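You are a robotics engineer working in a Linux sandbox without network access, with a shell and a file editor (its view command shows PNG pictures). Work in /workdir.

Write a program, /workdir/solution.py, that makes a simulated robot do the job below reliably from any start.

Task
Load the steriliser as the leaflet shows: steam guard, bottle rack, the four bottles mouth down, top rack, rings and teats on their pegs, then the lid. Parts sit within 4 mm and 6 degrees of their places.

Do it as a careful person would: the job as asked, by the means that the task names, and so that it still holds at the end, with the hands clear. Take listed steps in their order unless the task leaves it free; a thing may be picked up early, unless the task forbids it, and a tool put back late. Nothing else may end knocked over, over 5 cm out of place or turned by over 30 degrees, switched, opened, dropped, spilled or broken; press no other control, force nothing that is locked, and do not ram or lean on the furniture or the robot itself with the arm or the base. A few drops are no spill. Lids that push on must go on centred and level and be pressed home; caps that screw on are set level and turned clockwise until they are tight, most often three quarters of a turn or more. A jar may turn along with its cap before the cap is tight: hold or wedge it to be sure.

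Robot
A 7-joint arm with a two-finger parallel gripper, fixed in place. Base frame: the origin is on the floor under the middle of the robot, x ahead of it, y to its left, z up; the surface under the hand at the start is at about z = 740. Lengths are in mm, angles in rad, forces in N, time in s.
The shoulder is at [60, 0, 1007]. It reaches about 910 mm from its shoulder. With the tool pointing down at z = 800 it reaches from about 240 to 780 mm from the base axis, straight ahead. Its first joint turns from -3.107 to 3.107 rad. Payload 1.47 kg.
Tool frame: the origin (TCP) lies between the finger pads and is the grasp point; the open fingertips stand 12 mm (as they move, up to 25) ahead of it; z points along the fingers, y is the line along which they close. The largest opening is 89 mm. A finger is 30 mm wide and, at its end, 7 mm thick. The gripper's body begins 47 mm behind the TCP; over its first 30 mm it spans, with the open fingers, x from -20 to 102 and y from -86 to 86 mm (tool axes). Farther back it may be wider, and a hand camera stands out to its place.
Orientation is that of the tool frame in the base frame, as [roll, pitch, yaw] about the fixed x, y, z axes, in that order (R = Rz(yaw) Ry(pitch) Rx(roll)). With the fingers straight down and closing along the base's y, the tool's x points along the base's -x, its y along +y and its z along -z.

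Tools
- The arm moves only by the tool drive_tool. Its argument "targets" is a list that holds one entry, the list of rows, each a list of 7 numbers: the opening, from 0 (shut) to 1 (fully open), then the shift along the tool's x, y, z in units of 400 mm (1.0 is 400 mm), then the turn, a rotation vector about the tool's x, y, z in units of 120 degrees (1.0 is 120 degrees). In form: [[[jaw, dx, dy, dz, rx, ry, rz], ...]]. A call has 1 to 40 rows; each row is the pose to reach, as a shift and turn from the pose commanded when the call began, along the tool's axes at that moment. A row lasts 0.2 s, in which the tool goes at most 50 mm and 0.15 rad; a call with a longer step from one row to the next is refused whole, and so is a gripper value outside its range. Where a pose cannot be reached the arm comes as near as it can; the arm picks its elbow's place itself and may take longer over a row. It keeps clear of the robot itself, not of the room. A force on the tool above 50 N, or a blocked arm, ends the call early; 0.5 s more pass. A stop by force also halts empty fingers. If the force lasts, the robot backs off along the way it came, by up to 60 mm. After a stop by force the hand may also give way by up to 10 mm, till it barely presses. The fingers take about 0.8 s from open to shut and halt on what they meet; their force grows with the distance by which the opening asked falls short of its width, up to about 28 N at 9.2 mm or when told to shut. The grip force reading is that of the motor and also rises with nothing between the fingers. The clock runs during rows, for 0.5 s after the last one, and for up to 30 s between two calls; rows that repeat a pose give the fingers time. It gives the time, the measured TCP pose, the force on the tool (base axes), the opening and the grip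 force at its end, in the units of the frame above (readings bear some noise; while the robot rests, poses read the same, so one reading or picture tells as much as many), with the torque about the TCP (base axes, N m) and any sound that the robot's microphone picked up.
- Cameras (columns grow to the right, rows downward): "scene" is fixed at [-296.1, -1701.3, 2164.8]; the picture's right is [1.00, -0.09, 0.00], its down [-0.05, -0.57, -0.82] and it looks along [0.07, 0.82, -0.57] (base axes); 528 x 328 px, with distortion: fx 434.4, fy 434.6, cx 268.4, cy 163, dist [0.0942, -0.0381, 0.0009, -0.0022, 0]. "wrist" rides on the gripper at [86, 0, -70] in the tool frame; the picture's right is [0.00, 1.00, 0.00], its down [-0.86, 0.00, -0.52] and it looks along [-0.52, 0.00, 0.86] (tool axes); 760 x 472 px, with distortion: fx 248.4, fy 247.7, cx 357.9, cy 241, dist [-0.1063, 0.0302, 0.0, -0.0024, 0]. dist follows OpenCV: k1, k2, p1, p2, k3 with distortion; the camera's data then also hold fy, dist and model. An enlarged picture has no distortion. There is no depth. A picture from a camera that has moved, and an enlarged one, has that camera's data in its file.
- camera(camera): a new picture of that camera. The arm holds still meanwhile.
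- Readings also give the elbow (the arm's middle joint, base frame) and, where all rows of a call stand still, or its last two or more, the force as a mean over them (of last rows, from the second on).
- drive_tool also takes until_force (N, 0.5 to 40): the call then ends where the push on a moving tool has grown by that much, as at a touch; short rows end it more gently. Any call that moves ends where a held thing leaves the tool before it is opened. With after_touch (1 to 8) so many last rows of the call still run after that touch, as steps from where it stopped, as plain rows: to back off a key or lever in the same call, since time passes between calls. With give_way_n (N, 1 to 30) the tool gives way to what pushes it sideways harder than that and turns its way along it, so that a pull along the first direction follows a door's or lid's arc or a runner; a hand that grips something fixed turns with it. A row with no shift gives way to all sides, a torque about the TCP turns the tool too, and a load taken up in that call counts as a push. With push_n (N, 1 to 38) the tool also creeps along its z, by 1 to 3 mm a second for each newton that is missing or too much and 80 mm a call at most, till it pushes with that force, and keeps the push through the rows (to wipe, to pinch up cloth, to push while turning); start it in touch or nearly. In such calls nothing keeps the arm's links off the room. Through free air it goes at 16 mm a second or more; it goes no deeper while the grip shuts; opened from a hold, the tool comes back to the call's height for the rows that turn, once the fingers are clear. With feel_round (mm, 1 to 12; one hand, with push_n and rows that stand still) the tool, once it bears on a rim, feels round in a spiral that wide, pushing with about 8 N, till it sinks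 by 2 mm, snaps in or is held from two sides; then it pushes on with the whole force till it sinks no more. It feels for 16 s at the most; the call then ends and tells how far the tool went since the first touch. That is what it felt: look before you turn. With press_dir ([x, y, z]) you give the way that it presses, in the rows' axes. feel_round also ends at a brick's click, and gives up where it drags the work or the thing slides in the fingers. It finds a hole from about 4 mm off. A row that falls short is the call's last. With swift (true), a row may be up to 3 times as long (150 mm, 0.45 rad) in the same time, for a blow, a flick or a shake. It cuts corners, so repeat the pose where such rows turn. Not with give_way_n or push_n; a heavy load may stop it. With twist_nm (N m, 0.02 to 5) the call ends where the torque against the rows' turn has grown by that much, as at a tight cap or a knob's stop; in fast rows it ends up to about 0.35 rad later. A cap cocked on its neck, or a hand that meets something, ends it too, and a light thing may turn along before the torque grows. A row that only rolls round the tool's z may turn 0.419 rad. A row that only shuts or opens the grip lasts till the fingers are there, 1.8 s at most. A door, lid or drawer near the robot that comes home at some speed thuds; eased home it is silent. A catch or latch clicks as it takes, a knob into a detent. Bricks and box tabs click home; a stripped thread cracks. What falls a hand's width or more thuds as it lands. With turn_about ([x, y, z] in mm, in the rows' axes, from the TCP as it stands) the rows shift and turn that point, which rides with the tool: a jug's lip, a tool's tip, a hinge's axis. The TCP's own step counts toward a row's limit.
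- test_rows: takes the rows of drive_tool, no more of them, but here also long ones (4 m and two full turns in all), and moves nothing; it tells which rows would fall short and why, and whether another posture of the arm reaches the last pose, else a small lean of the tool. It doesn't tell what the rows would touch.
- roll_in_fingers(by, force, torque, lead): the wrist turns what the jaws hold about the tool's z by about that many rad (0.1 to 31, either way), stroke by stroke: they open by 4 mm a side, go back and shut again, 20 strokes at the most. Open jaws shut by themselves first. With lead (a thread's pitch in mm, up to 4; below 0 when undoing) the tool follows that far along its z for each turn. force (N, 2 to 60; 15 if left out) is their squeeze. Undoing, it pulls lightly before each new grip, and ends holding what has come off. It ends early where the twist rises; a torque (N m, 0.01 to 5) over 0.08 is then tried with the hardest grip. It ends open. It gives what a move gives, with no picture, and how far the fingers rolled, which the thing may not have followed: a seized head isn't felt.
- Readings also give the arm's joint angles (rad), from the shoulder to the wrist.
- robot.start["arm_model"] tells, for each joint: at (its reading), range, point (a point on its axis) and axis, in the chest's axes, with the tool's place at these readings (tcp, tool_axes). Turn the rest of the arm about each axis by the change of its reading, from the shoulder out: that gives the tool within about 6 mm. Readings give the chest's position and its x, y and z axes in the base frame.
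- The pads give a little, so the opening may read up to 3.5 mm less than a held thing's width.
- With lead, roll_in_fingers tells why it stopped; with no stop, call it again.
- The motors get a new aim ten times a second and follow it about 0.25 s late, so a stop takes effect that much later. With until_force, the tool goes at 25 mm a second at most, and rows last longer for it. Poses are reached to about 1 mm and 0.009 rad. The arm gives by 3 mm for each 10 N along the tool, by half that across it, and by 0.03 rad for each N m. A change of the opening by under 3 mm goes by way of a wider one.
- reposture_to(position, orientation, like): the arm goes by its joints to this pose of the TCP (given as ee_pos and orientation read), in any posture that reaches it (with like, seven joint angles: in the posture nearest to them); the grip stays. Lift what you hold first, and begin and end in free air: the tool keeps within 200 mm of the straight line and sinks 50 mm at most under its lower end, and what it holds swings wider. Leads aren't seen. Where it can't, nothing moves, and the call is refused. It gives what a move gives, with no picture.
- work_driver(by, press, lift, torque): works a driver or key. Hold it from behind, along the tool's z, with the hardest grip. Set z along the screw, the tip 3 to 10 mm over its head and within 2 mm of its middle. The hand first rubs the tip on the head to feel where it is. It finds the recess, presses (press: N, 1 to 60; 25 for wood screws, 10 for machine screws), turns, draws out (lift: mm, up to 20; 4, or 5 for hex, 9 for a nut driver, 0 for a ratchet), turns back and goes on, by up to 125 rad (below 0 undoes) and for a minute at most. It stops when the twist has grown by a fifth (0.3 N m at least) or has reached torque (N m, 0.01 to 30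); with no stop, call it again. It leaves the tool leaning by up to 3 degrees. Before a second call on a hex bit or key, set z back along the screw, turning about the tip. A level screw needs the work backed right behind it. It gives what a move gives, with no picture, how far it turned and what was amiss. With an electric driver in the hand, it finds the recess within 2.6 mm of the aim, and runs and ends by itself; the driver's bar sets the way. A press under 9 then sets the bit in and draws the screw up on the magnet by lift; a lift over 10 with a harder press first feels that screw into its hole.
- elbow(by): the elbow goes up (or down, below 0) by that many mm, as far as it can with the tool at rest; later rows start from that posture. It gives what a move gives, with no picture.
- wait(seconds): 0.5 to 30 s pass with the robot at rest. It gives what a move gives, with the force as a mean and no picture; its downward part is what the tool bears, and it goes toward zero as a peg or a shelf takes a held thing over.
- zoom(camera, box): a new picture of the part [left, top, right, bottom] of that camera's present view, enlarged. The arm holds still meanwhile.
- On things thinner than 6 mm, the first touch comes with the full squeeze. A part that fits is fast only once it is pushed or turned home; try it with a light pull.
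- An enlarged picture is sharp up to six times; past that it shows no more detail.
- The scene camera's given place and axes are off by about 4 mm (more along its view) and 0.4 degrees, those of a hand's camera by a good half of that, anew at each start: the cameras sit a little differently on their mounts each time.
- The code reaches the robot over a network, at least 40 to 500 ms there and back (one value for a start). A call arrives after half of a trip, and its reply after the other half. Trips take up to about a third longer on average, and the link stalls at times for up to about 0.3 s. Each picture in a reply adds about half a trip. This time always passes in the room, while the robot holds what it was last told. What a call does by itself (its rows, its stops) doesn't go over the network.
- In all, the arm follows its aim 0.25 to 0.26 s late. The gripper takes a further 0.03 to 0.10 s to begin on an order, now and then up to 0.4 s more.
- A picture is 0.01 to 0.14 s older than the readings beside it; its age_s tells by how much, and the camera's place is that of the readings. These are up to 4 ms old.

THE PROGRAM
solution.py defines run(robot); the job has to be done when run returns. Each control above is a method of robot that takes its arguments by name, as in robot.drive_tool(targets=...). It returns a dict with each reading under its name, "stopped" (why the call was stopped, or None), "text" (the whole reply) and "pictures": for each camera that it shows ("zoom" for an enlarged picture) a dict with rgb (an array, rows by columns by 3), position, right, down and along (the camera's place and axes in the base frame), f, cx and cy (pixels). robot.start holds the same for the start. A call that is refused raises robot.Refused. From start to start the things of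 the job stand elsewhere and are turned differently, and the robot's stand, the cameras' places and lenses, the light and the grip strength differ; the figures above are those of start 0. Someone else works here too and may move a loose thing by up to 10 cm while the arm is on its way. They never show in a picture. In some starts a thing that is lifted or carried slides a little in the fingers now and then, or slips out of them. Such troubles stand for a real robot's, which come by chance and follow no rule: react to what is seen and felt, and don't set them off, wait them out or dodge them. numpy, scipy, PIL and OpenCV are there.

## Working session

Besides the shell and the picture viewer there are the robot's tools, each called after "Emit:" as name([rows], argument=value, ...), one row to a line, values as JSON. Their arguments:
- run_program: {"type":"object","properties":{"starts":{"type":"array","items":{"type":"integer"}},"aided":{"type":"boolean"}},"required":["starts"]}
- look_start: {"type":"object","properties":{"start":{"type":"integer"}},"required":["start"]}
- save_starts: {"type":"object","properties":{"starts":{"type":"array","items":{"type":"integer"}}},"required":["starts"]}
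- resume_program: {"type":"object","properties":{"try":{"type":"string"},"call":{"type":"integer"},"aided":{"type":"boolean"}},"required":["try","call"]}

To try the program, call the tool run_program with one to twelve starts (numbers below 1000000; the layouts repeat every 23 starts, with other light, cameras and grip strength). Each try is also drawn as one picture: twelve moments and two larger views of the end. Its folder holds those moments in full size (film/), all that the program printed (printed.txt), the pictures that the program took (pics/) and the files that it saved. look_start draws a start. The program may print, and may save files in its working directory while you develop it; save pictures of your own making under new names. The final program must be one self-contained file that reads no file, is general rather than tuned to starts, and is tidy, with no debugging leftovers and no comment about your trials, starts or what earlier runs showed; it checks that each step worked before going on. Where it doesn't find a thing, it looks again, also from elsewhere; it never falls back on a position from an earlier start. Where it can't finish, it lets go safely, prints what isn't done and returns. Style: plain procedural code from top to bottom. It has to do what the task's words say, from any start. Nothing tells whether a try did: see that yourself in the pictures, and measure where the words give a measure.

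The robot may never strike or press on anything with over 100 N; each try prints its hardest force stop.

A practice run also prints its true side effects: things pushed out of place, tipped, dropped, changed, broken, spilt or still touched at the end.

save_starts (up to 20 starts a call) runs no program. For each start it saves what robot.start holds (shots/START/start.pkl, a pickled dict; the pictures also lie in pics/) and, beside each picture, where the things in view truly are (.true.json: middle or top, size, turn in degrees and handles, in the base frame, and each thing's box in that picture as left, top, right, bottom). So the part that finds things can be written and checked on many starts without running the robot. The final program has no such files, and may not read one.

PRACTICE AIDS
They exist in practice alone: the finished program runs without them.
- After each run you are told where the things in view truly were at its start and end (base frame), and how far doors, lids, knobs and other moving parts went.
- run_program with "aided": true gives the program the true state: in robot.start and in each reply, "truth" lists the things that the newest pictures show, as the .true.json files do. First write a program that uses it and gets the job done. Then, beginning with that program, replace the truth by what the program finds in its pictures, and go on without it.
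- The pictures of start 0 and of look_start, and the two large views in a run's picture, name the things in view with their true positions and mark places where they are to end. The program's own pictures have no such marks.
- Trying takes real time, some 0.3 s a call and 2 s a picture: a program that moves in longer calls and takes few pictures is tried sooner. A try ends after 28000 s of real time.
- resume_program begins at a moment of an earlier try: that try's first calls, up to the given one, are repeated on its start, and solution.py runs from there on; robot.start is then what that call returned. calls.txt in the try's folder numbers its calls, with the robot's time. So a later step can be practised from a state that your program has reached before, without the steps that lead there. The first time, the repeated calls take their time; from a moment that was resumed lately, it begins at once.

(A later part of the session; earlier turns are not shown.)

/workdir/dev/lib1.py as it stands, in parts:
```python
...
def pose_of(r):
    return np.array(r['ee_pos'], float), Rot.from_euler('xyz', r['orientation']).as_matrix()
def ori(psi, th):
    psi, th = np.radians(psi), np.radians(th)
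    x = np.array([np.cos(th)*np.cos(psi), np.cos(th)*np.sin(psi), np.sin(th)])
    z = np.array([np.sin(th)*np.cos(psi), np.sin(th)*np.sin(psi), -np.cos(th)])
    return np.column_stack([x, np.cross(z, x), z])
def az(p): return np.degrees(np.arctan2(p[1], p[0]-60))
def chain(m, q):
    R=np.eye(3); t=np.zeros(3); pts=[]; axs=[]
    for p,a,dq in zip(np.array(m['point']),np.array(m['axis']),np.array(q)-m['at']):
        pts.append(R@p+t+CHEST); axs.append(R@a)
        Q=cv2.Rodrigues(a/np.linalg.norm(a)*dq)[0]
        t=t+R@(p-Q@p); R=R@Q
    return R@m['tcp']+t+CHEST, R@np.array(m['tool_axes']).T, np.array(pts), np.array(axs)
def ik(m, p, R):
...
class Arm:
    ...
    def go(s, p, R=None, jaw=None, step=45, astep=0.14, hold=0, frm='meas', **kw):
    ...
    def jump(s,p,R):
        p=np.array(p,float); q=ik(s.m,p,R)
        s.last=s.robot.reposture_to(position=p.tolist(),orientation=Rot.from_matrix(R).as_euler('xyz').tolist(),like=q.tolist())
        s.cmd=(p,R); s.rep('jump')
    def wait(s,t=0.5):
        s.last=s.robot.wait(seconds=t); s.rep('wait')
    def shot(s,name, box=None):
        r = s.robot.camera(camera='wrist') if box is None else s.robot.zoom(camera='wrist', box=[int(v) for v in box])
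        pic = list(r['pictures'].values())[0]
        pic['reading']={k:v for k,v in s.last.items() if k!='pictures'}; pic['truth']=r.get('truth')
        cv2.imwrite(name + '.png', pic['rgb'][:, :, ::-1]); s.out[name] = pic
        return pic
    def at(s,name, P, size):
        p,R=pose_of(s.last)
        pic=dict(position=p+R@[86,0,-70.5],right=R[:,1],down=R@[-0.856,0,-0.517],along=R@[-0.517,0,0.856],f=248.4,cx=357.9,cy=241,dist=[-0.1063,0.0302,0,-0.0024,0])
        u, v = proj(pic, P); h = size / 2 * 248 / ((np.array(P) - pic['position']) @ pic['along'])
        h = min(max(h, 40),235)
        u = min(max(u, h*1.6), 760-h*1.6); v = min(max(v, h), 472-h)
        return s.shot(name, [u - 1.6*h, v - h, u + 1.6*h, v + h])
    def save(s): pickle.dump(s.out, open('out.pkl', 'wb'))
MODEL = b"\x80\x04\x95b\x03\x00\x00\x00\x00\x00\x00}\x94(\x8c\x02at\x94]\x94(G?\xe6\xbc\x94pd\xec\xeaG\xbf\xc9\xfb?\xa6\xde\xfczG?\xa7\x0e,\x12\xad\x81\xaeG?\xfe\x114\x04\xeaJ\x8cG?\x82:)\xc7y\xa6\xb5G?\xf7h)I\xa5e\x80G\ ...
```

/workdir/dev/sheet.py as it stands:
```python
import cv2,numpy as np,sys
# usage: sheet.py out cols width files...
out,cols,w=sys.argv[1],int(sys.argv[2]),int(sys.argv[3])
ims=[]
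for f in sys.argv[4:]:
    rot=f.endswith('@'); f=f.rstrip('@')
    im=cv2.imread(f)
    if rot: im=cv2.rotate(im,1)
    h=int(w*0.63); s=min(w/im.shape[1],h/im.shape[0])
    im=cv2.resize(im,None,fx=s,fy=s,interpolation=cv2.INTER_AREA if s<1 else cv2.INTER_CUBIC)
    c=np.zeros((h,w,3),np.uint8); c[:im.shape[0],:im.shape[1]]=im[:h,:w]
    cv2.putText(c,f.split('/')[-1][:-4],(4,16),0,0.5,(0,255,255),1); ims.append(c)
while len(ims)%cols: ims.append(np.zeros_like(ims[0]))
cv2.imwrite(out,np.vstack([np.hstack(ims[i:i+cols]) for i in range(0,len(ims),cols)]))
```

```bash
cd /workdir; d=$(ls -d runs/*|tail -1); cat $d/printed.txt; cd $d;  python3 ../../dev/sheet.py ../../view/a.png 3 600 o1.png o1z.png v*.png jaw*.png
```

```text
jump 3.4 [ 450.  150. 1120.] err [-0.2  0.2 -0.2] [-0.2   0.    0.08] q [ 0.35 -0.54  0.02  2.26  0.01  0.99 -0.01] F [0.2, 0.2, 0.5] [0.02, -0.02, 0.02] op 88.8 0.0 
time_s: 3.4
ee_pos: [449.8, 150.2, 1119.8]
orientation: [3.138, -0.435, 0.37]
wrist_force: [0.2, 0.2, 0.5]
moment: [0.02, -0.02, 0.02]
opening: 88.8
gripper_force: 0.0
joint angles: [0.349, -0.539, 0.016, 2.257, 0.007, 0.988, -0.007]
elbow: [-38.0, -34.7, 1283.0]
chest position: [0.1, 0.1, 1006.9]
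chest axes: [[1.0, 0.0, 0.0], [0.0, 1.0, 0.0], [0.0, 0.0, 1.0]]
wait 4.5 [ 450.  150. 1120.] err [-0.2  0.3 -0.1] [-0.25 -0.01  0.17] q [ 0.35 -0.54  0.02  2.26  0.01  0.99 -0.01] F [0.9, -0.4, 0.2] [0.01, 0.01, 0.0] op 88.8 0.1 
wait 7.0 [ 450.  150. 1120.] err [-0.2  0.3 -0.1] [-0.25 -0.01  0.17] q [ 0.35 -0.54  0.02  2.26  0.01  0.99 -0.01] F [0.0, -0.5, -1.0] [-0.01, -0.02, 0.0] op 88.8 0.0 
go 10.2 [ 400.  450. 1120.] err [-1.1  2.8 -0.9] [ 0.   -0.04 -0.23] q [ 0.59 -0.1   0.32  1.91  0.04  0.8  -0.02] F [0.3, 0.1, -0.3] [-0.02, -0.03, 0.0] op 88.8 0.1 
wait 11.2 [ 400.  450. 1120.] err [-1.1  2.8 -0.8] [ 0.   -0.04 -0.23] q [ 0.59 -0.1   0.32  1.91  0.04  0.8  -0.02] F [-0.7, -0.4, 0.6] [0.0, 0.02, -0.03] op 88.8 0.1 
wait 12.8 [ 400.  450. 1120.] err [-1.1  2.8 -0.9] [ 0.   -0.04 -0.23] q [ 0.59 -0.1   0.32  1.91  0.04  0.8  -0.02] F [-0.4, -0.5, -0.1] [0.03, -0.01, 0.0] op 88.8 0.1 
go 17.3 [ 450. -200. 1100.] err [0.3 1.4 0.4] [-0.05  0.07 -0.11] q [-0.13 -0.55 -0.27  2.35 -0.24  0.81  0.19] F [0.0, 0.1, 0.4] [-0.01, 0.01, 0.01] op 88.8 0.0 
wait 18.3 [ 450. -200. 1100.] err [0.3 1.5 0.4] [-0.05  0.07 -0.11] q [-0.13 -0.55 -0.27  2.35 -0.24  0.81  0.19] F [0.3, 0.3, -0.5] [0.0, 0.0, 0.02] op 88.8 0.0 
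wait 19.9 [ 450. -200. 1100.] err [0.3 1.5 0.4] [-0.05  0.07 -0.11] q [-0.13 -0.55 -0.27  2.35 -0.24  0.81  0.19] F [0.2, 0.1, -0.7] [0.0, -0.03, 0.0] op 88.8 0.1 
go 23.4 [500. 200. 900.] err [ 0.2 -1.1  0.9] [ 0.13 -0.07 -0.04] q [ 0.32  0.12  0.11  2.1  -0.01  0.93  0.01] F [-0.1, -0.5, -0.4] [-0.04, -0.02, 0.03] op 88.8 0.1 
wait 24.4 [500. 200. 900.] err [ 0.2 -1.   1. ] [ 0.13 -0.07 -0.04] q [ 0.32  0.12  0.11  2.1  -0.01  0.93  0.01] F [-0.5, 0.1, 0.3] [-0.01, -0.04, 0.0] op 88.8 0.0 
wait 26.0 [500. 200. 900.] err [ 0.2 -1.   1. ] [ 0.13 -0.07 -0.04] q [ 0.32  0.12  0.11  2.1  -0.01  0.93  0.01] F [-0.3, 0.7, 1.4] [0.01, -0.03, 0.0] op 88.8 0.0 
go 28.1 [450. -50. 900.] err [ 0.4 -0.1  0.9] [ 0.09 -0.01  0.03] q [ 0.03 -0.17 -0.16  2.42 -0.03  0.89  0.03] F [0.1, 0.0, 0.7] [0.0, -0.01, 0.02] op 88.8 0.0 
wait 29.2 [450. -50. 900.] err [0.8 0.  0.9] [ 0.09 -0.01  0.03] q [ 0.03 -0.17 -0.16  2.42 -0.03  0.89  0.02] F [-0.6, -0.9, -0.8] [-0.02, 0.0, 0.03] op 88.8 0.0 
wait 30.7 [450. -50. 900.] err [0.8 0.  0.9] [ 0.09 -0.01  0.03] q [ 0.03 -0.17 -0.16  2.42 -0.03  0.89  0.02] F [0.0, 0.1, 0.0] [-0.01, -0.01, 0.01] op 88.8 0.0 
go 33.6 [750. -50. 950.] err [ 1.1 -2.1  1.6] [0.09 0.07 0.12] q [ 0.05  0.49 -0.16  1.59  0.13  0.63 -0.08] F [0.1, 0.1, -0.4] [0.01, 0.04, 0.01] op 88.8 0.0 
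wait 34.7 [750. -50. 950.] err [ 1.1 -2.1  1.5] [0.04 0.07 0.09] q [ 0.05  0.49 -0.16  1.59  0.13  0.63 -0.08] F [-0.5, 0.0, -0.2] [-0.02, 0.04, 0.04] op 88.8 0.1 
wait 36.2 [750. -50. 950.] err [ 1.1 -2.1  1.5] [0.04 0.07 0.09] q [ 0.05  0.49 -0.16  1.59  0.13  0.63 -0.08] F [-0.3, -0.3, -0.2] [0.0, 0.02, 0.02] op 88.8 0.0 
go 39.0 [350.  70. 950.] err [-0.8  0.  -1.6] [-0.13 -0.33 -0.05] q [ 0.24 -0.59 -0.01  2.63 -0.01  1.1   0.01] F [-0.4, -0.1, 0.6] [0.02, -0.03, 0.0] op 88.8 0.0 
wait 40.0 [350.  70. 950.] err [-0.3 -0.7 -0.5] [-0.01 -0.12 -0.05] q [ 0.24 -0.59 -0.01  2.62 -0.01  1.11  0.  ] F [0.7, 0.0, -0.5] [-0.01, 0.02, 0.01] op 88.8 0.0 
wait 41.6 [350.  70. 950.] err [-0.3 -0.7 -0.5] [-0.01 -0.12 -0.05] q [ 0.24 -0.59 -0.01  2.62 -0.01  1.11  0.  ] F [0.0, -0.1, 0.4] [-0.02, 0.0, -0.02] op 88.8 0.1 
go 42.5 [350.3  70.  950. ] err [-0.6 -0.7 -0.6] [-0.01 -0.12 -0.05] q [ 0.24 -0.59 -0.01  2.62 -0.01  1.11  0.  ] F [0.2, -0.1, -0.1] [0.03, 0.0, -0.01] op 88.8 0.0 
go 43.3 [350.6  70.  950. ] err [-0.9  0.5  0.5] [-0.01 -0.12 -0.05] q [ 0.24 -0.59 -0.01  2.62 -0.    1.11  0.01] F [-0.3, -0.1, 0.7] [-0.02, 0.03, 0.01] op 88.8 0.0 
go 44.0 [350.9  70.  950. ] err [-0.   0.1  0.7] [-0.01 -0.12 -0.05] q [ 0.24 -0.59 -0.01  2.62 -0.01  1.11  0.01] F [0.9, -0.2, 0.4] [0.0, 0.0, -0.02] op 88.8 0.0 
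go 44.8 [350.6  70.  950. ] err [0.2 0.2 0.6] [-0.01 -0.12 -0.05] q [ 0.24 -0.59 -0.01  2.62 -0.01  1.11  0.01] F [-0.2, 0.1, 0.8] [0.0, 0.02, 0.02] op 88.8 0.1 
go 45.6 [350.3  70.  950. ] err [0.5 0.2 0.6] [-0.01 -0.12 -0.05] q [ 0.24 -0.59 -0.01  2.62 -0.01  1.11  0.01] F [0.2, 0.1, 0.2] [-0.02, -0.03, 0.01] op 88.8 0.1 
go 46.4 [350.  70. 950.] err [-0.4  0.4  0.4] [-0.01 -0.12 -0.05] q [ 0.24 -0.59 -0.01  2.62 -0.    1.11  0.01] F [0.8, 0.1, 0.5] [-0.01, 0.04, -0.02] op 88.8 0.0 
go 47.1 [350.   70.3 950. ] err [-0.3  0.   0.5] [-0.01 -0.12 -0.05] q [ 0.24 -0.59 -0.01  2.62 -0.    1.11  0.01] F [-0.8, -0.2, -0.6] [0.0, 0.01, -0.01] op 88.8 0.0 
go 47.9 [350.   70.6 950. ] err [-0.1  0.7  1.8] [-0.01 -0.12 -0.05] q [ 0.25 -0.59 -0.    2.62 -0.    1.11  0.01] F [0.8, -0.3, 0.1] [-0.02, -0.02, 0.04] op 88.8 0.0 
go 48.7 [350.   70.9 950. ] err [-0.5 -0.2  0.9] [-0.01 -0.12 -0.05] q [ 0.24 -0.59 -0.01  2.62 -0.    1.11  0.01] F [-0.6, 0.9, -0.7] [-0.01, -0.01, 0.01] op 88.8 0.1 
go 49.4 [350.   70.6 950. ] err [ 0.8 -0.2  1. ] [-0.01 -0.12 -0.05] q [ 0.24 -0.59 -0.01  2.62 -0.    1.11  0.01] F [-0.8, -0.1, 0.5] [-0.02, 0.03, -0.02] op 88.8 0.0 
go 50.2 [350.   69.6 950. ] err [0.4 0.  0.7] [-0.01 -0.12 -0.05] q [ 0.24 -0.59 -0.01  2.62 -0.01  1.11  0.  ] F [-0.5, 0.1, -0.3] [0.0, 0.02, 0.0] op 88.8 0.1 
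go 51.0 [350.   69.6 949. ] err [ 0.5 -0.2  0.5] [-0.01 -0.12 -0.05] q [ 0.24 -0.59 -0.01  2.62 -0.01  1.11  0.  ] F [1.4, 0.0, 0.2] [0.01, -0.01, 0.02] op 88.8 0.1 
go 51.8 [350.   69.6 950. ] err [ 0.5 -0.2  1. ] [-0.01 -0.12 -0.05] q [ 0.24 -0.59 -0.01  2.62 -0.01  1.11  0.  ] F [-0.2, 0.5, 0.4] [0.04, -0.02, -0.01] op 88.8 0.1 
go 52.5 [352.   69.6 950. ] err [ 0.6 -0.3  0.8] [-0.01 -0.12 -0.05] q [ 0.24 -0.58 -0.01  2.61 -0.01  1.11  0.  ] F [0.6, 0.6, -0.3] [-0.03, 0.01, -0.02] op 88.8 0.0 
go 53.3 [350.   69.6 950. ] err [ 1.  -0.5  0.9] [-0.01 -0.12 -0.05] q [ 0.24 -0.59 -0.01  2.62 -0.01  1.11  0.  ] F [0.5, 0.0, -0.5] [-0.01, 0.0, 0.0] op 88.8 0.1 
go 54.1 [350.   72.6 950. ] err [ 0.3 -1.1  0.7] [-0.01 -0.12 -0.05] q [ 0.25 -0.59 -0.    2.62 -0.    1.11  0.01] F [-0.6, -0.2, 0.1] [-0.01, 0.0, 0.03] op 88.8 0.1 
go 54.9 [350.   69.6 950. ] err [0.3 0.2 0.8] [-0.01 -0.12 -0.05] q [ 0.24 -0.59 -0.01  2.62 -0.    1.11  0.01] F [0.0, 0.5, 0.2] [0.03, 0.01, -0.01] op 88.8 0.1 
go 56.0 [350.   69.6 950. ] err [0.3 0.2 0.8] [-0.01 -0.12 -0.05] q [ 0.24 -0.59 -0.01  2.62 -0.    1.11  0.01] F [0.2, 0.0, 1.0] [0.02, -0.04, 0.01] op 67.0 0.0 
go 57.4 [350.   69.6 950. ] err [0.3 0.2 0.8] [-0.01 -0.12 -0.05] q [ 0.24 -0.59 -0.01  2.62 -0.    1.11  0.01] F [-0.5, 0.4, -0.5] [0.03, -0.01, -0.01] op 43.9 0.0 
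go 58.7 [350.   69.6 950. ] err [0.3 0.2 0.8] [-0.01 -0.12 -0.05] q [ 0.24 -0.59 -0.01  2.62 -0.    1.11  0.01] F [-1.0, 0.2, -0.8] [-0.01, -0.01, 0.0] op 22.3 0.0 
go 60.0 [350.   69.6 950. ] err [0.3 0.2 0.8] [-0.01 -0.12 -0.05] q [ 0.24 -0.59 -0.01  2.62 -0.    1.11  0.01] F [0.0, -0.8, -0.8] [0.01, 0.01, -0.03] op 0.0 22.7 
go 62.3 [470. -50. 950.] err [-1.   2.5  0. ] [-0.08  0.12  0.18] q [ 0.07 -0.17 -0.17  2.28 -0.04  1.04  0.03] F [-0.4, -0.8, -0.1] [-0.02, 0.02, -0.01] op 0.0 22.5 
go 64.5 [470. -50. 800.] err [-0.1 -0.9  1.5] [-0.08  0.12  0.18] q [ 0.06  0.11 -0.18  2.45  0.03  0.58 -0.03] F [-0.4, -0.3, -0.1] [0.01, 0.02, -0.02] op 0.0 22.3 
go 66.7 [470. -50. 750.] err [-0.2 -0.2 18.4] [-0.08  0.12  0.18] q [ 0.05  0.21 -0.16  2.46  0.07  0.48 -0.05] F [0.3, -0.2, 1.1] [0.02, -0.02, 0.03] op 0.0 22.7 stopped in row 2: the force on the tool changed by as much as was asked; the commanded pose now lies on the row's line, as far along as the tool got
time_s: 66.7
ee_pos: [469.8, -50.2, 768.4]
orientation: [3.14, 0.002, -0.119]
wrist_force: [0.3, -0.2, 1.1]
moment: [0.02, -0.02, 0.03]
opening: 0.0
gripper_force: 22.7
joint angles: [0.051, 0.206, -0.164, 2.457, 0.066, 0.483, -0.051]
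elbow: [174.1, -5.0, 1284.2]
joints allow a turn about the tool's z of: [3.84, -3.142]
chest position: [0.1, 0.1, 1006.9]
chest axes: [[1.0, 0.0, 0.0], [0.0, 1.0, 0.0], [0.0, 0.0, 1.0]]
stopped in row 2: the force on the tool changed by as much as was asked; the commanded pose now lies on the row's line, as far along as the tool got
wait 67.8 [470. -50. 750.] err [-0.2 -0.3 18.4] [-0.08  0.12  0.18] q [ 0.05  0.21 -0.16  2.46  0.07  0.48 -0.05] F [0.2, 0.2, 0.1] [0.0, 0.01, -0.02] op 0.0 22.1 
go 69.1 [470. -50. 800.] err [-1.4  1.8  2. ] [-0.13 -0.33 -0.1 ] q [ 0.06  0.1  -0.18  2.46  0.03  0.57 -0.02] F [0.6, 0.6, 0.4] [0.01, 0.0, 0.0] op 44.4 0.1 
go 69.8 [470. -50. 800.] err [ 0.2 -1.  -0.8] [ 0.4   0.18 -0.11] q [ 0.05  0.12 -0.18  2.45  0.05  0.58 -0.04] F [0.1, 0.0, -0.5] [-0.01, -0.07, 0.01] op 44.4 0.1 
go 73.9 [470. -50. 750.] err [ 1.2 -0.2 17.7] [-0.07  0.18 -0.1 ] q [ 0.05  0.21 -0.16  2.45  0.07  0.48 -0.05] F [-0.2, 0.1, 0.2] [0.04, 0.04, -0.01] op 44.4 0.1 stopped in row 18: the force on the tool changed by as much as was asked; the commanded pose now lies on the row's line, as far along as the tool got
time_s: 73.9
ee_pos: [471.2, -50.2, 767.7]
orientation: [3.14, 0.003, -0.124]
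wrist_force: [-0.2, 0.1, 0.2]
moment: [0.04, 0.04, -0.01]
opening: 44.4
gripper_force: 0.1
joint angles: [0.051, 0.213, -0.164, 2.452, 0.072, 0.483, -0.049]
elbow: [173.0, -5.2, 1282.0]
joints allow a turn about the tool's z of: [3.84, -3.142]
chest position: [0.1, 0.1, 1006.9]
chest axes: [[1.0, 0.0, 0.0], [0.0, 1.0, 0.0], [0.0, 0.0, 1.0]]
stopped in row 18: the force on the tool changed by as much as was asked; the commanded pose now lies on the row's line, as far along as the tool got
wait 75.0 [470. -50. 750.] err [ 1.4 -1.1 17.7] [-0.07  0.18 -0.1 ] q [ 0.05  0.21 -0.17  2.45  0.07  0.48 -0.05] F [-0.3, 0.3, 0.8] [0.0, 0.03, 0.01] op 44.4 0.0 
go 76.2 [470. -50. 800.] err [ 0.9  0.2 -1.2] [-0.07  0.18 -0.1 ] q [ 0.06  0.12 -0.18  2.45  0.04  0.58 -0.02] F [-0.1, 0.5, 0.3] [0.01, -0.03, 0.02] op 22.2 0.1 
go 77.0 [470. -50. 800.] err [0.6 0.3 0.5] [-0.14 -0.39  0.41] q [ 0.06  0.11 -0.18  2.46  0.03  0.57 -0.03] F [-0.3, -0.4, 0.2] [-0.02, -0.01, 0.03] op 22.2 0.1 
go 81.2 [470. -50. 750.] err [-1.2  0.5 19.3] [-0.11 -0.16 -0.1 ] q [ 0.05  0.2  -0.16  2.47  0.07  0.47 -0.04] F [0.4, -1.0, 0.4] [0.02, 0.02, 0.02] op 22.2 0.1 stopped in row 18: the force on the tool changed by as much as was asked; the commanded pose now lies on the row's line, as far along as the tool got
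wait 82.3 [470. -50. 750.] err [-1.2  0.5 19.3] [-0.11 -0.16 -0.1 ] q [ 0.05  0.2  -0.16  2.47  0.07  0.47 -0.04] F [-0.1, -0.9, 0.1] [-0.03, 0.0, 0.01] op 22.2 0.1 
go 83.6 [470. -50. 800.] err [ 0.4 -1.3  0.3] [ 0.46  0.17 -0.11] q [ 0.05  0.12 -0.17  2.45  0.05  0.58 -0.04] F [-0.4, -0.9, 0.1] [0.03, -0.03, 0.0] op 66.7 0.0 
go 84.4 [470. -50. 800.] err [-0.6  0.1  0.2] [-0.08  0.12 -0.1 ] q [ 0.06  0.12 -0.17  2.45  0.03  0.58 -0.02] F [1.4, 0.6, -0.4] [0.01, 0.02, 0.03] op 66.7 0.0 
go 89.1 [470. -50. 750.] err [ 0.1  0.3 13.5] [-0.12 -0.22 -0.1 ] q [ 0.04  0.22 -0.16  2.46  0.07  0.46 -0.05] F [0.0, 0.6, 0.8] [0.02, 0.0, -0.02] op 66.7 0.0 stopped in row 21: the force on the tool changed by as much as was asked; the commanded pose now lies on the row's line, as far along as the tool got
wait 90.2 [470. -50. 750.] err [ 0.1  0.3 13.5] [-0.12 -0.22 -0.1 ] q [ 0.04  0.22 -0.16  2.46  0.07  0.46 -0.05] F [0.6, -0.3, 0.8] [0.02, 0.0, -0.05] op 66.7 0.1 
go 92.0 [ 470.  -50. 1000.] err [-0.4 -0.8 -0.5] [-0.11 -0.16  0.41] q [ 0.05 -0.21 -0.16  2.17 -0.04  1.18  0.02] F [0.5, 0.3, 0.5] [-0.02, 0.04, -0.01] op 66.7 0.1 
```

View /workdir/view/a.png

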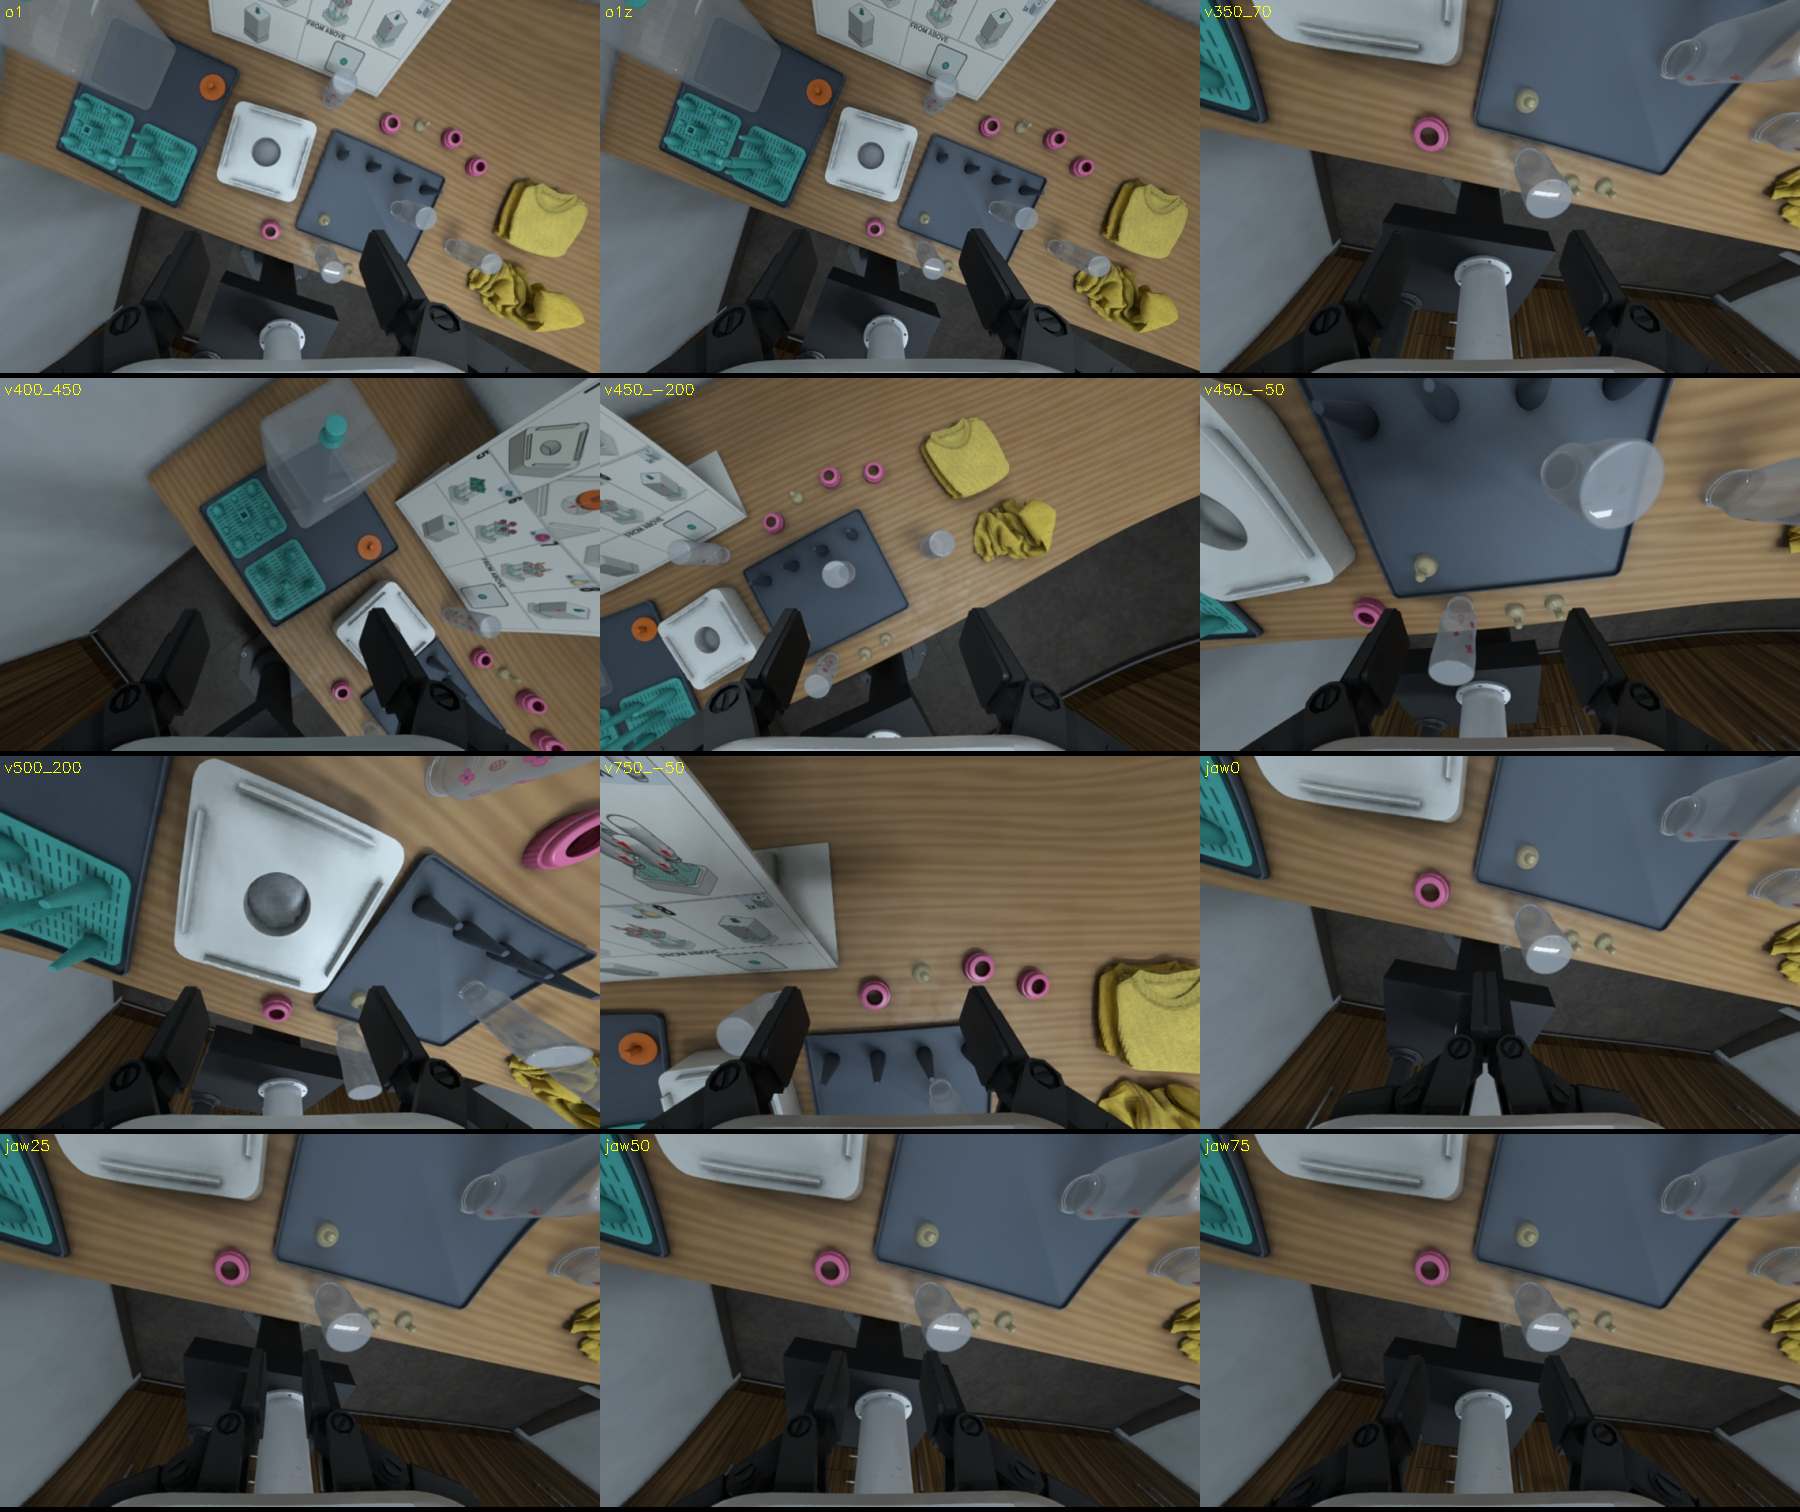

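```bash
cd /workdir; cat > dev/t1.py <<'E'
import sys; sys.path.insert(0,'dev')
from lib1 import *
m=pickle.loads(MODEL)
out=pickle.load(open('runs/005_start0/out.pkl','rb'))
for k,pic in out.items():
    r=pic['reading']; p,R=pose_of(r)
    pf,Rf,_,_=chain(m,r['joint angles'])
    C=np.column_stack([pic['right'],pic['down'],pic['along']])
    N=np.column_stack([[0,1,0],[-0.856,0,-0.517],[-0.517,0,0.856]])
    print(k.ljust(10),'ee-fk',p-pf,np.degrees(Rot.from_matrix(Rf.T@R).as_rotvec()),'cam in ee',R.T@(pic['position']-p),np.degrees(Rot.from_matrix(R.T@C@N.T).as_rotvec()),'cam in fk',Rf.T@(pic['position']-pf),np.degrees(Rot.from_matrix(Rf.T@C@N.T).as_rotvec()), pic['f'],pic['cx'],pic['cy'])
E
python3 dev/t1.py
```

```text
o1         ee-fk [0.22 0.19 0.61] [0.05 0.15 0.01] cam in ee [ 86.19   0.51 -70.77] [-0.08  0.04  0.03] cam in fk [ 86.5    0.49 -71.43] [-0.03  0.19  0.04] 248.4 357.9 241.0
o1z        ee-fk [0.22 0.19 0.61] [0.05 0.15 0.01] cam in ee [ 86.19   0.51 -70.77] [-0.07  0.04  0.03] cam in fk [ 86.5    0.49 -71.43] [-0.03  0.19  0.04] 228.1 362.2 241.7
v400_450   ee-fk [ 0.38 -0.24 -0.79] [-0.04 -0.04  0.1 ] cam in ee [ 85.62   0.3  -70.64] [-0.03 -0.04  0.01] cam in fk [ 85.3    0.84 -69.89] [-0.07 -0.07  0.1 ] 248.4 357.9 241.0
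v450_-200  ee-fk [0.01 0.07 0.56] [-0.03  0.   -0.04] cam in ee [ 86.17   0.29 -70.48] [0.03 0.1  0.04] cam in fk [ 86.43   0.13 -70.98] [0.   0.11 0.  ] 248.4 357.9 241.0
v500_200   ee-fk [-0.19  0.9   0.2 ] [ 0.01  0.1  -0.13] cam in ee [ 86.     0.41 -70.73] [-0.05  0.04  0.02] cam in fk [ 86.07  -0.68 -71.09] [-0.04  0.15 -0.11] 248.4 357.9 241.0
v450_-50   ee-fk [0.66 0.21 0.35] [-0.03  0.13 -0.07] cam in ee [ 85.92   0.11 -70.6 ] [0.01 0.04 0.03] cam in fk [ 86.39  -0.33 -71.15] [-0.03  0.17 -0.04] 248.4 357.9 241.0
v750_-50   ee-fk [-0.05 -0.08 -0.38] [-0.08 -0.01 -0.06] cam in ee [ 86.02   0.24 -70.63] [-0.01  0.09  0.04] cam in fk [ 85.83   0.13 -70.29] [-0.09  0.08 -0.03] 248.4 357.9 241.0
v350_70    ee-fk [-0.15 -0.37 -0.72] [-0.   -0.08  0.08] cam in ee [ 85.84   0.39 -70.53] [-0.03  0.05  0.07] cam in fk [ 85.7    0.83 -69.68] [-0.03 -0.04  0.15] 248.4 357.9 241.0
jaw75      ee-fk [ 0.4  -0.26  0.15] [-0.11  0.03 -0.09] cam in ee [ 85.47   0.2  -70.63] [-0.03  0.04  0.06] cam in fk [ 85.77   0.29 -70.83] [-0.13  0.07 -0.02] 248.4 357.9 241.0
jaw50      ee-fk [ 0.4  -0.26  0.15] [-0.11  0.03 -0.09] cam in ee [ 85.47   0.2  -70.63] [-0.03  0.03  0.07] cam in fk [ 85.77   0.29 -70.83] [-0.13  0.07 -0.02] 248.4 357.9 241.0
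jaw25      ee-fk [ 0.4  -0.26  0.15] [-0.11  0.03 -0.09] cam in ee [ 85.47   0.2  -70.63] [-0.03  0.04  0.06] cam in fk [ 85.77   0.29 -70.83] [-0.13  0.07 -0.02] 248.4 357.9 241.0
jaw0       ee-fk [ 0.4  -0.26  0.15] [-0.11  0.03 -0.09] cam in ee [ 85.47   0.2  -70.63] [-0.03  0.04  0.07] cam in fk [ 85.77   0.29 -70.83] [-0.13  0.07 -0.02] 248.4 357.9 241.0
```

```bash
cd /workdir; cat dev/lib1.py > solution.py; cat >> solution.py <<'E'

def run(robot):
    a = Arm(robot)
    p=np.array([450,150,1120.]); a.jump(p, ori(az(p),25))
    def view(name,P,dist,dpsi,th,size,via=None,extra=()):
        P=np.array(P,float); R=ori(az(P)+dpsi,th)
        p=P-dist*(R@[-0.517,0,0.856])-R@[86,0,-70.5]
        if ik(a.m,p,R) is None: print('no',name,p); return
        if via: 
            c=pose_of(a.last)[0]; a.go([c[0]*.9,c[1]*.9,max(via,c[2])]); a.go([p[0]*.9,p[1]*.9,max(via,p[2])],R)
        a.go(p,R); a.wait(); a.at(name,P,size)
        for n,Q,s in extra: a.at(name+'_'+n,Q,s)
    B=[518,214,790]
    view('base0',B,260,0,31,230); view('base1',B,260,80,20,230); view('base2',B,260,-80,20,230); view('base3',B,240,0,-5,230); view('base4',B,240,0,70,230,extra=[('rib',[595,220,795],70)])
    view('base5',B,380,-130,10,230)
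    view('guard0',[618,390,750],330,0,35,80,via=1030)
    view('guard1',[618,390,750],220,30,75,80)
    K=[405,453,790]
    view('rack0',K,330,0,31,230,via=1030,extra=[('post',[405,453,880],50)]); view('rack1',K,330,0,70,230,extra=[('post',[405,453,880],50)]); view('rack2',K,330,70,55,230,extra=[('post',[405,453,880],50)])
    view('rack3',[405,453,830],260,35,100,200,extra=[('post',[405,453,880],50)])
    T=[422,628,755]
    view('top0',T,340,0,45,190,via=1030,extra=[('sock',[422,628,770],50)]); view('top1',T,330,0,70,190,extra=[('sock',[422,628,770],50)]); view('top2',T,340,50,60,190)
    L=[605,598,860]
    view('lid0',L,340,0,55,330,via=1080,extra=[('knob',[605,598,940],60)]); view('lid1',L,360,0,85,330,extra=[('knob',[605,598,940],60)]); view('lid2',L,400,30,100,330,extra=[('knob',[605,598,940],60)])
    view('bot0',[510,-135,800],230,0,31,120,via=1080); view('bot1',[510,-135,800],230,-10,80,150,extra=[('neck',[510,-135,760],60)])
    view('bot2',[472,-330,800],200,0,100,150,via=1000,extra=[('neck',[472,-330,760],60)])
    view('ring0',[725,-202,750],200,0,31,70,via=1000,extra=[('teat',[722,-111,755],50)])
    view('ring1',[725,-202,750],230,-60,80,70,extra=[('teat',[722,-111,755],50)])
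    view('ring2',[725,-202,750],260,-90,-20,70,via=1000,extra=[('teat',[722,-111,755],50)])
    view('fing',[850,-202,740],260,0,55,70,via=1000)
    for j in (1,.5,0.15,0):
        a.go(a.cmd[0],jaw=j,hold=3); a.shot('jaw%d'%(100*j),[100,230,620,472])
    a.save()
E
```

```text
(no output)
```

Emit:
run_program(starts=[0])

```text
start 0: the program ran to its end; ended at 111 s after 93 calls; force stops 0; side effects: none; picture: runs/006_start0/film.png
truly, at the start (base frame, mm): steriliser base middle [518.0, 214.0, 769.0], turned -86.0 degrees; steam guard middle [618.0, 390.0, 753.0], turned -120.0 degrees; bottle rack middle [405.0, 453.0, 817.0], turned -95.0 degrees; top rack middle [422.0, 628.0, 761.0], turned -95.0 degrees; steriliser lid middle [605.0, 598.0, 848.0], turned -95.0 degrees; washed bottle middle [689.0, 119.0, 796.0], turned 105.0 degrees; washed ring middle [693.0, -35.0, 750.0], turned -51.0 degrees; washed teat middle [318.0, -83.0, 758.0], turned -100.0 degrees; washed bottle middle [510.0, -135.0, 800.0], turned 153.0 degrees; washed ring middle [347.0, 141.0, 750.0], turned 79.0 degrees; washed teat middle [327.0, -142.0, 758.0], turned -65.0 degrees; washed bottle middle [472.0, -330.0, 796.0], turned 151.0 degrees; washed ring middle [687.0, -297.0, 750.0], turned 135.0 degrees; washed teat middle [722.0, -111.0, 758.0], turned 143.0 degrees; washed bottle middle [340.0, -1.0, 796.0], turned -113.0 degrees; washed ring middle [725.0, -202.0, 750.0], turned 128.0 degrees
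truly, at the end (base frame, mm): steriliser base middle [518.0, 214.0, 769.0], turned -86.0 degrees; steam guard middle [618.0, 390.0, 753.0], turned -120.0 degrees; bottle rack middle [405.0, 453.0, 817.0], turned -95.0 degrees; steriliser lid middle [605.0, 598.0, 848.0], turned -95.0 degrees; washed ring middle [693.0, -35.0, 750.0], turned -51.0 degrees; washed bottle middle [510.0, -135.0, 800.0], turned 153.0 degrees; washed ring middle [347.0, 141.0, 750.0], turned 79.0 degrees; washed bottle middle [472.0, -330.0, 796.0], turned 151.0 degrees; washed ring middle [687.0, -297.0, 750.0], turned 135.0 degrees; washed teat middle [722.0, -111.0, 758.0], turned 143.0 degrees; washed bottle middle [340.0, -1.0, 796.0], turned -113.0 degrees; washed ring middle [725.0, -202.0, 750.0], turned 128.0 degrees; draining tray middle [500.0, -70.0, 772.0], turned -90.0 degrees; folded yellow baby t-shirt middle [628.0, -502.0, 750.0], turned -91.0 degrees; folded yellow baby t-shirt middle [620.0, -505.0, 770.0], turned -89.0 degrees; steriliser leaflet middle [837.0, 229.0, 873.0], turned -90.0 degrees
2.24 -266.11  799.65]
go 90.3 [ 428.22 -112.86 1000.  ] err [0.98 0.86 0.4 ] [-0.07  0.14 -0.06] q [ 1.68  0.46 -2.34  2.27 -2.41 -0.8   2.39] F [0.3, -0.1, 0.1] [-0.01, -0.02, 0.01] op 88.8 0.1 
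go 92.0 [ 620.68 -172.13 1000.  ] err [ 2.22 -2.67 -0.6 ] [-0.07  0.03  0.06] q [ 0.35  0.69 -1.18  1.41 -2.2  -0.99  2.52] F [0.7, -0.8, 0.0] [-0.01, -0.03, -0.01] op 88.8 0.0 
go 93.4 [ 689.65 -191.26  845.28] err [-0.35  1.26 -0.38] [-0.11 -0.08  0.  ] q [ 0.16  1.   -0.97  1.29 -1.96 -0.81  2.42] F [0.3, -0.8, -0.5] [0.02, 0.01, -0.01] op 88.8 0.1 
wait 94.5 [ 689.65 -191.26  845.28] err [-0.65  1.66 -0.78] [-0.01 -0.11  0.06] q [ 0.16  0.99 -0.96  1.3  -1.96 -0.81  2.41] F [-0.2, -0.9, -0.5] [0.0, 0.0, 0.01] op 88.8 0.0 
go 96.3 [698.08 -86.35 804.36] err [ -5.88 -57.65  22.04] [20.62 19.16 30.9 ] q [ 0.78  1.51 -1.59  1.6  -1.67 -0.66  3.05] F [0.4, 0.1, 0.7] [-0.03, 0.03, -0.02] op 88.8 0.1 
wait 97.4 [698.08 -86.35 804.36] err [ -5.98 -57.35  22.04] [20.65 19.22 31.01] q [ 0.79  1.51 -1.59  1.6  -1.67 -0.66  3.05] F [-0.4, -0.7, 0.4] [-0.03, 0.01, -0.01] op 88.8 0.1 
no ring2 [ 696.66 -295.3   876.33]
go 99.3 [ 622.89 -129.33 1000.  ] err [-1.79  2.13 -0.1 ] [ 0.06 -0.04  0.09] q [ 0.97  1.26 -1.87  1.79 -1.88 -0.85  2.92] F [0.2, 0.3, -0.3] [-0.02, -0.03, 0.01] op 88.8 0.1 
go 101.4 [ 680.61 -160.22 1000.  ] err [0.69 0.12 0.  ] [-0.12  0.03 -0.32] q [ 0.67  0.86 -1.5   1.89 -1.27 -0.84  1.78] F [-0.7, 0.8, 0.5] [0.01, 0.01, -0.03] op 88.8 0.1 
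go 102.8 [ 756.23 -178.02  866.88] err [ 1.87 -1.48  0.22] [-0.01 -0.12 -0.24] q [ 0.4   1.17 -1.22  1.65 -0.92 -0.78  1.67] F [-0.3, -0.1, 0.4] [0.01, 0.02, 0.0] op 88.8 0.1 
wait 103.8 [ 756.23 -178.02  866.88] err [ 1.77 -0.98 -0.48] [-0.08 -0.1  -0.23] q [ 0.4   1.17 -1.22  1.65 -0.91 -0.79  1.67] F [0.4, -0.1, 0.5] [0.0, 0.0, 0.04] op 88.8 0.1 
go 105.4 [ 756.23 -178.02  866.88] err [0.17 0.32 0.32] [0. 0. 0.] q [ 0.41  1.17 -1.22  1.66 -0.91 -0.79  1.66] F [-0.3, -0.8, 0.3] [0.0, -0.01, 0.01] op 88.8 0.1 
go 107.5 [ 756.23 -178.02  866.88] err [ 0.07 -0.38  0.52] [ 0.   -0.    0.46] q [ 0.4   1.17 -1.22  1.66 -0.91 -0.8   1.66] F [-0.1, -0.5, -0.1] [0.0, 0.03, 0.0] op 44.1 0.2 
go 109.4 [ 756.23 -178.02  866.88] err [ 0.17  0.82 -0.58] [0. 0. 0.] q [ 0.4   1.17 -1.22  1.66 -0.91 -0.79  1.65] F [-1.1, -0.1, 1.0] [-0.01, 0.04, 0.01] op 13.0 0.0 
go 111.0 [ 756.23 -178.02  866.88] err [ 0.17 -0.18  0.52] [0. 0. 0.] q [ 0.4   1.17 -1.22  1.66 -0.91 -0.79  1.65] F [-0.6, 0.5, 0.2] [-0.03, -0.01, 0.0] op 0.2 21.8
```

```bash
cd /workdir; d=$(ls -d runs/*|tail -1); grep -E '^no|stopp' $d/printed.txt; cd $d;  python3 ../../dev/sheet.py ../../view/a.png 4 470 base*.png guard*.png rack*.png top*.png;  python3 ../../dev/sheet.py ../../view/b.png 4 470 lid*.png bot*.png ring*.png jaw*.png
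```

```text
no rack3 [398.67 294.97 851.28]
no lid2 [543.27 315.93 931.75]
no bot1 [403.92 -81.65 854.36]
no bot2 [ 392.24 -266.11  799.65]
no ring2 [ 696.66 -295.3   876.33]
```

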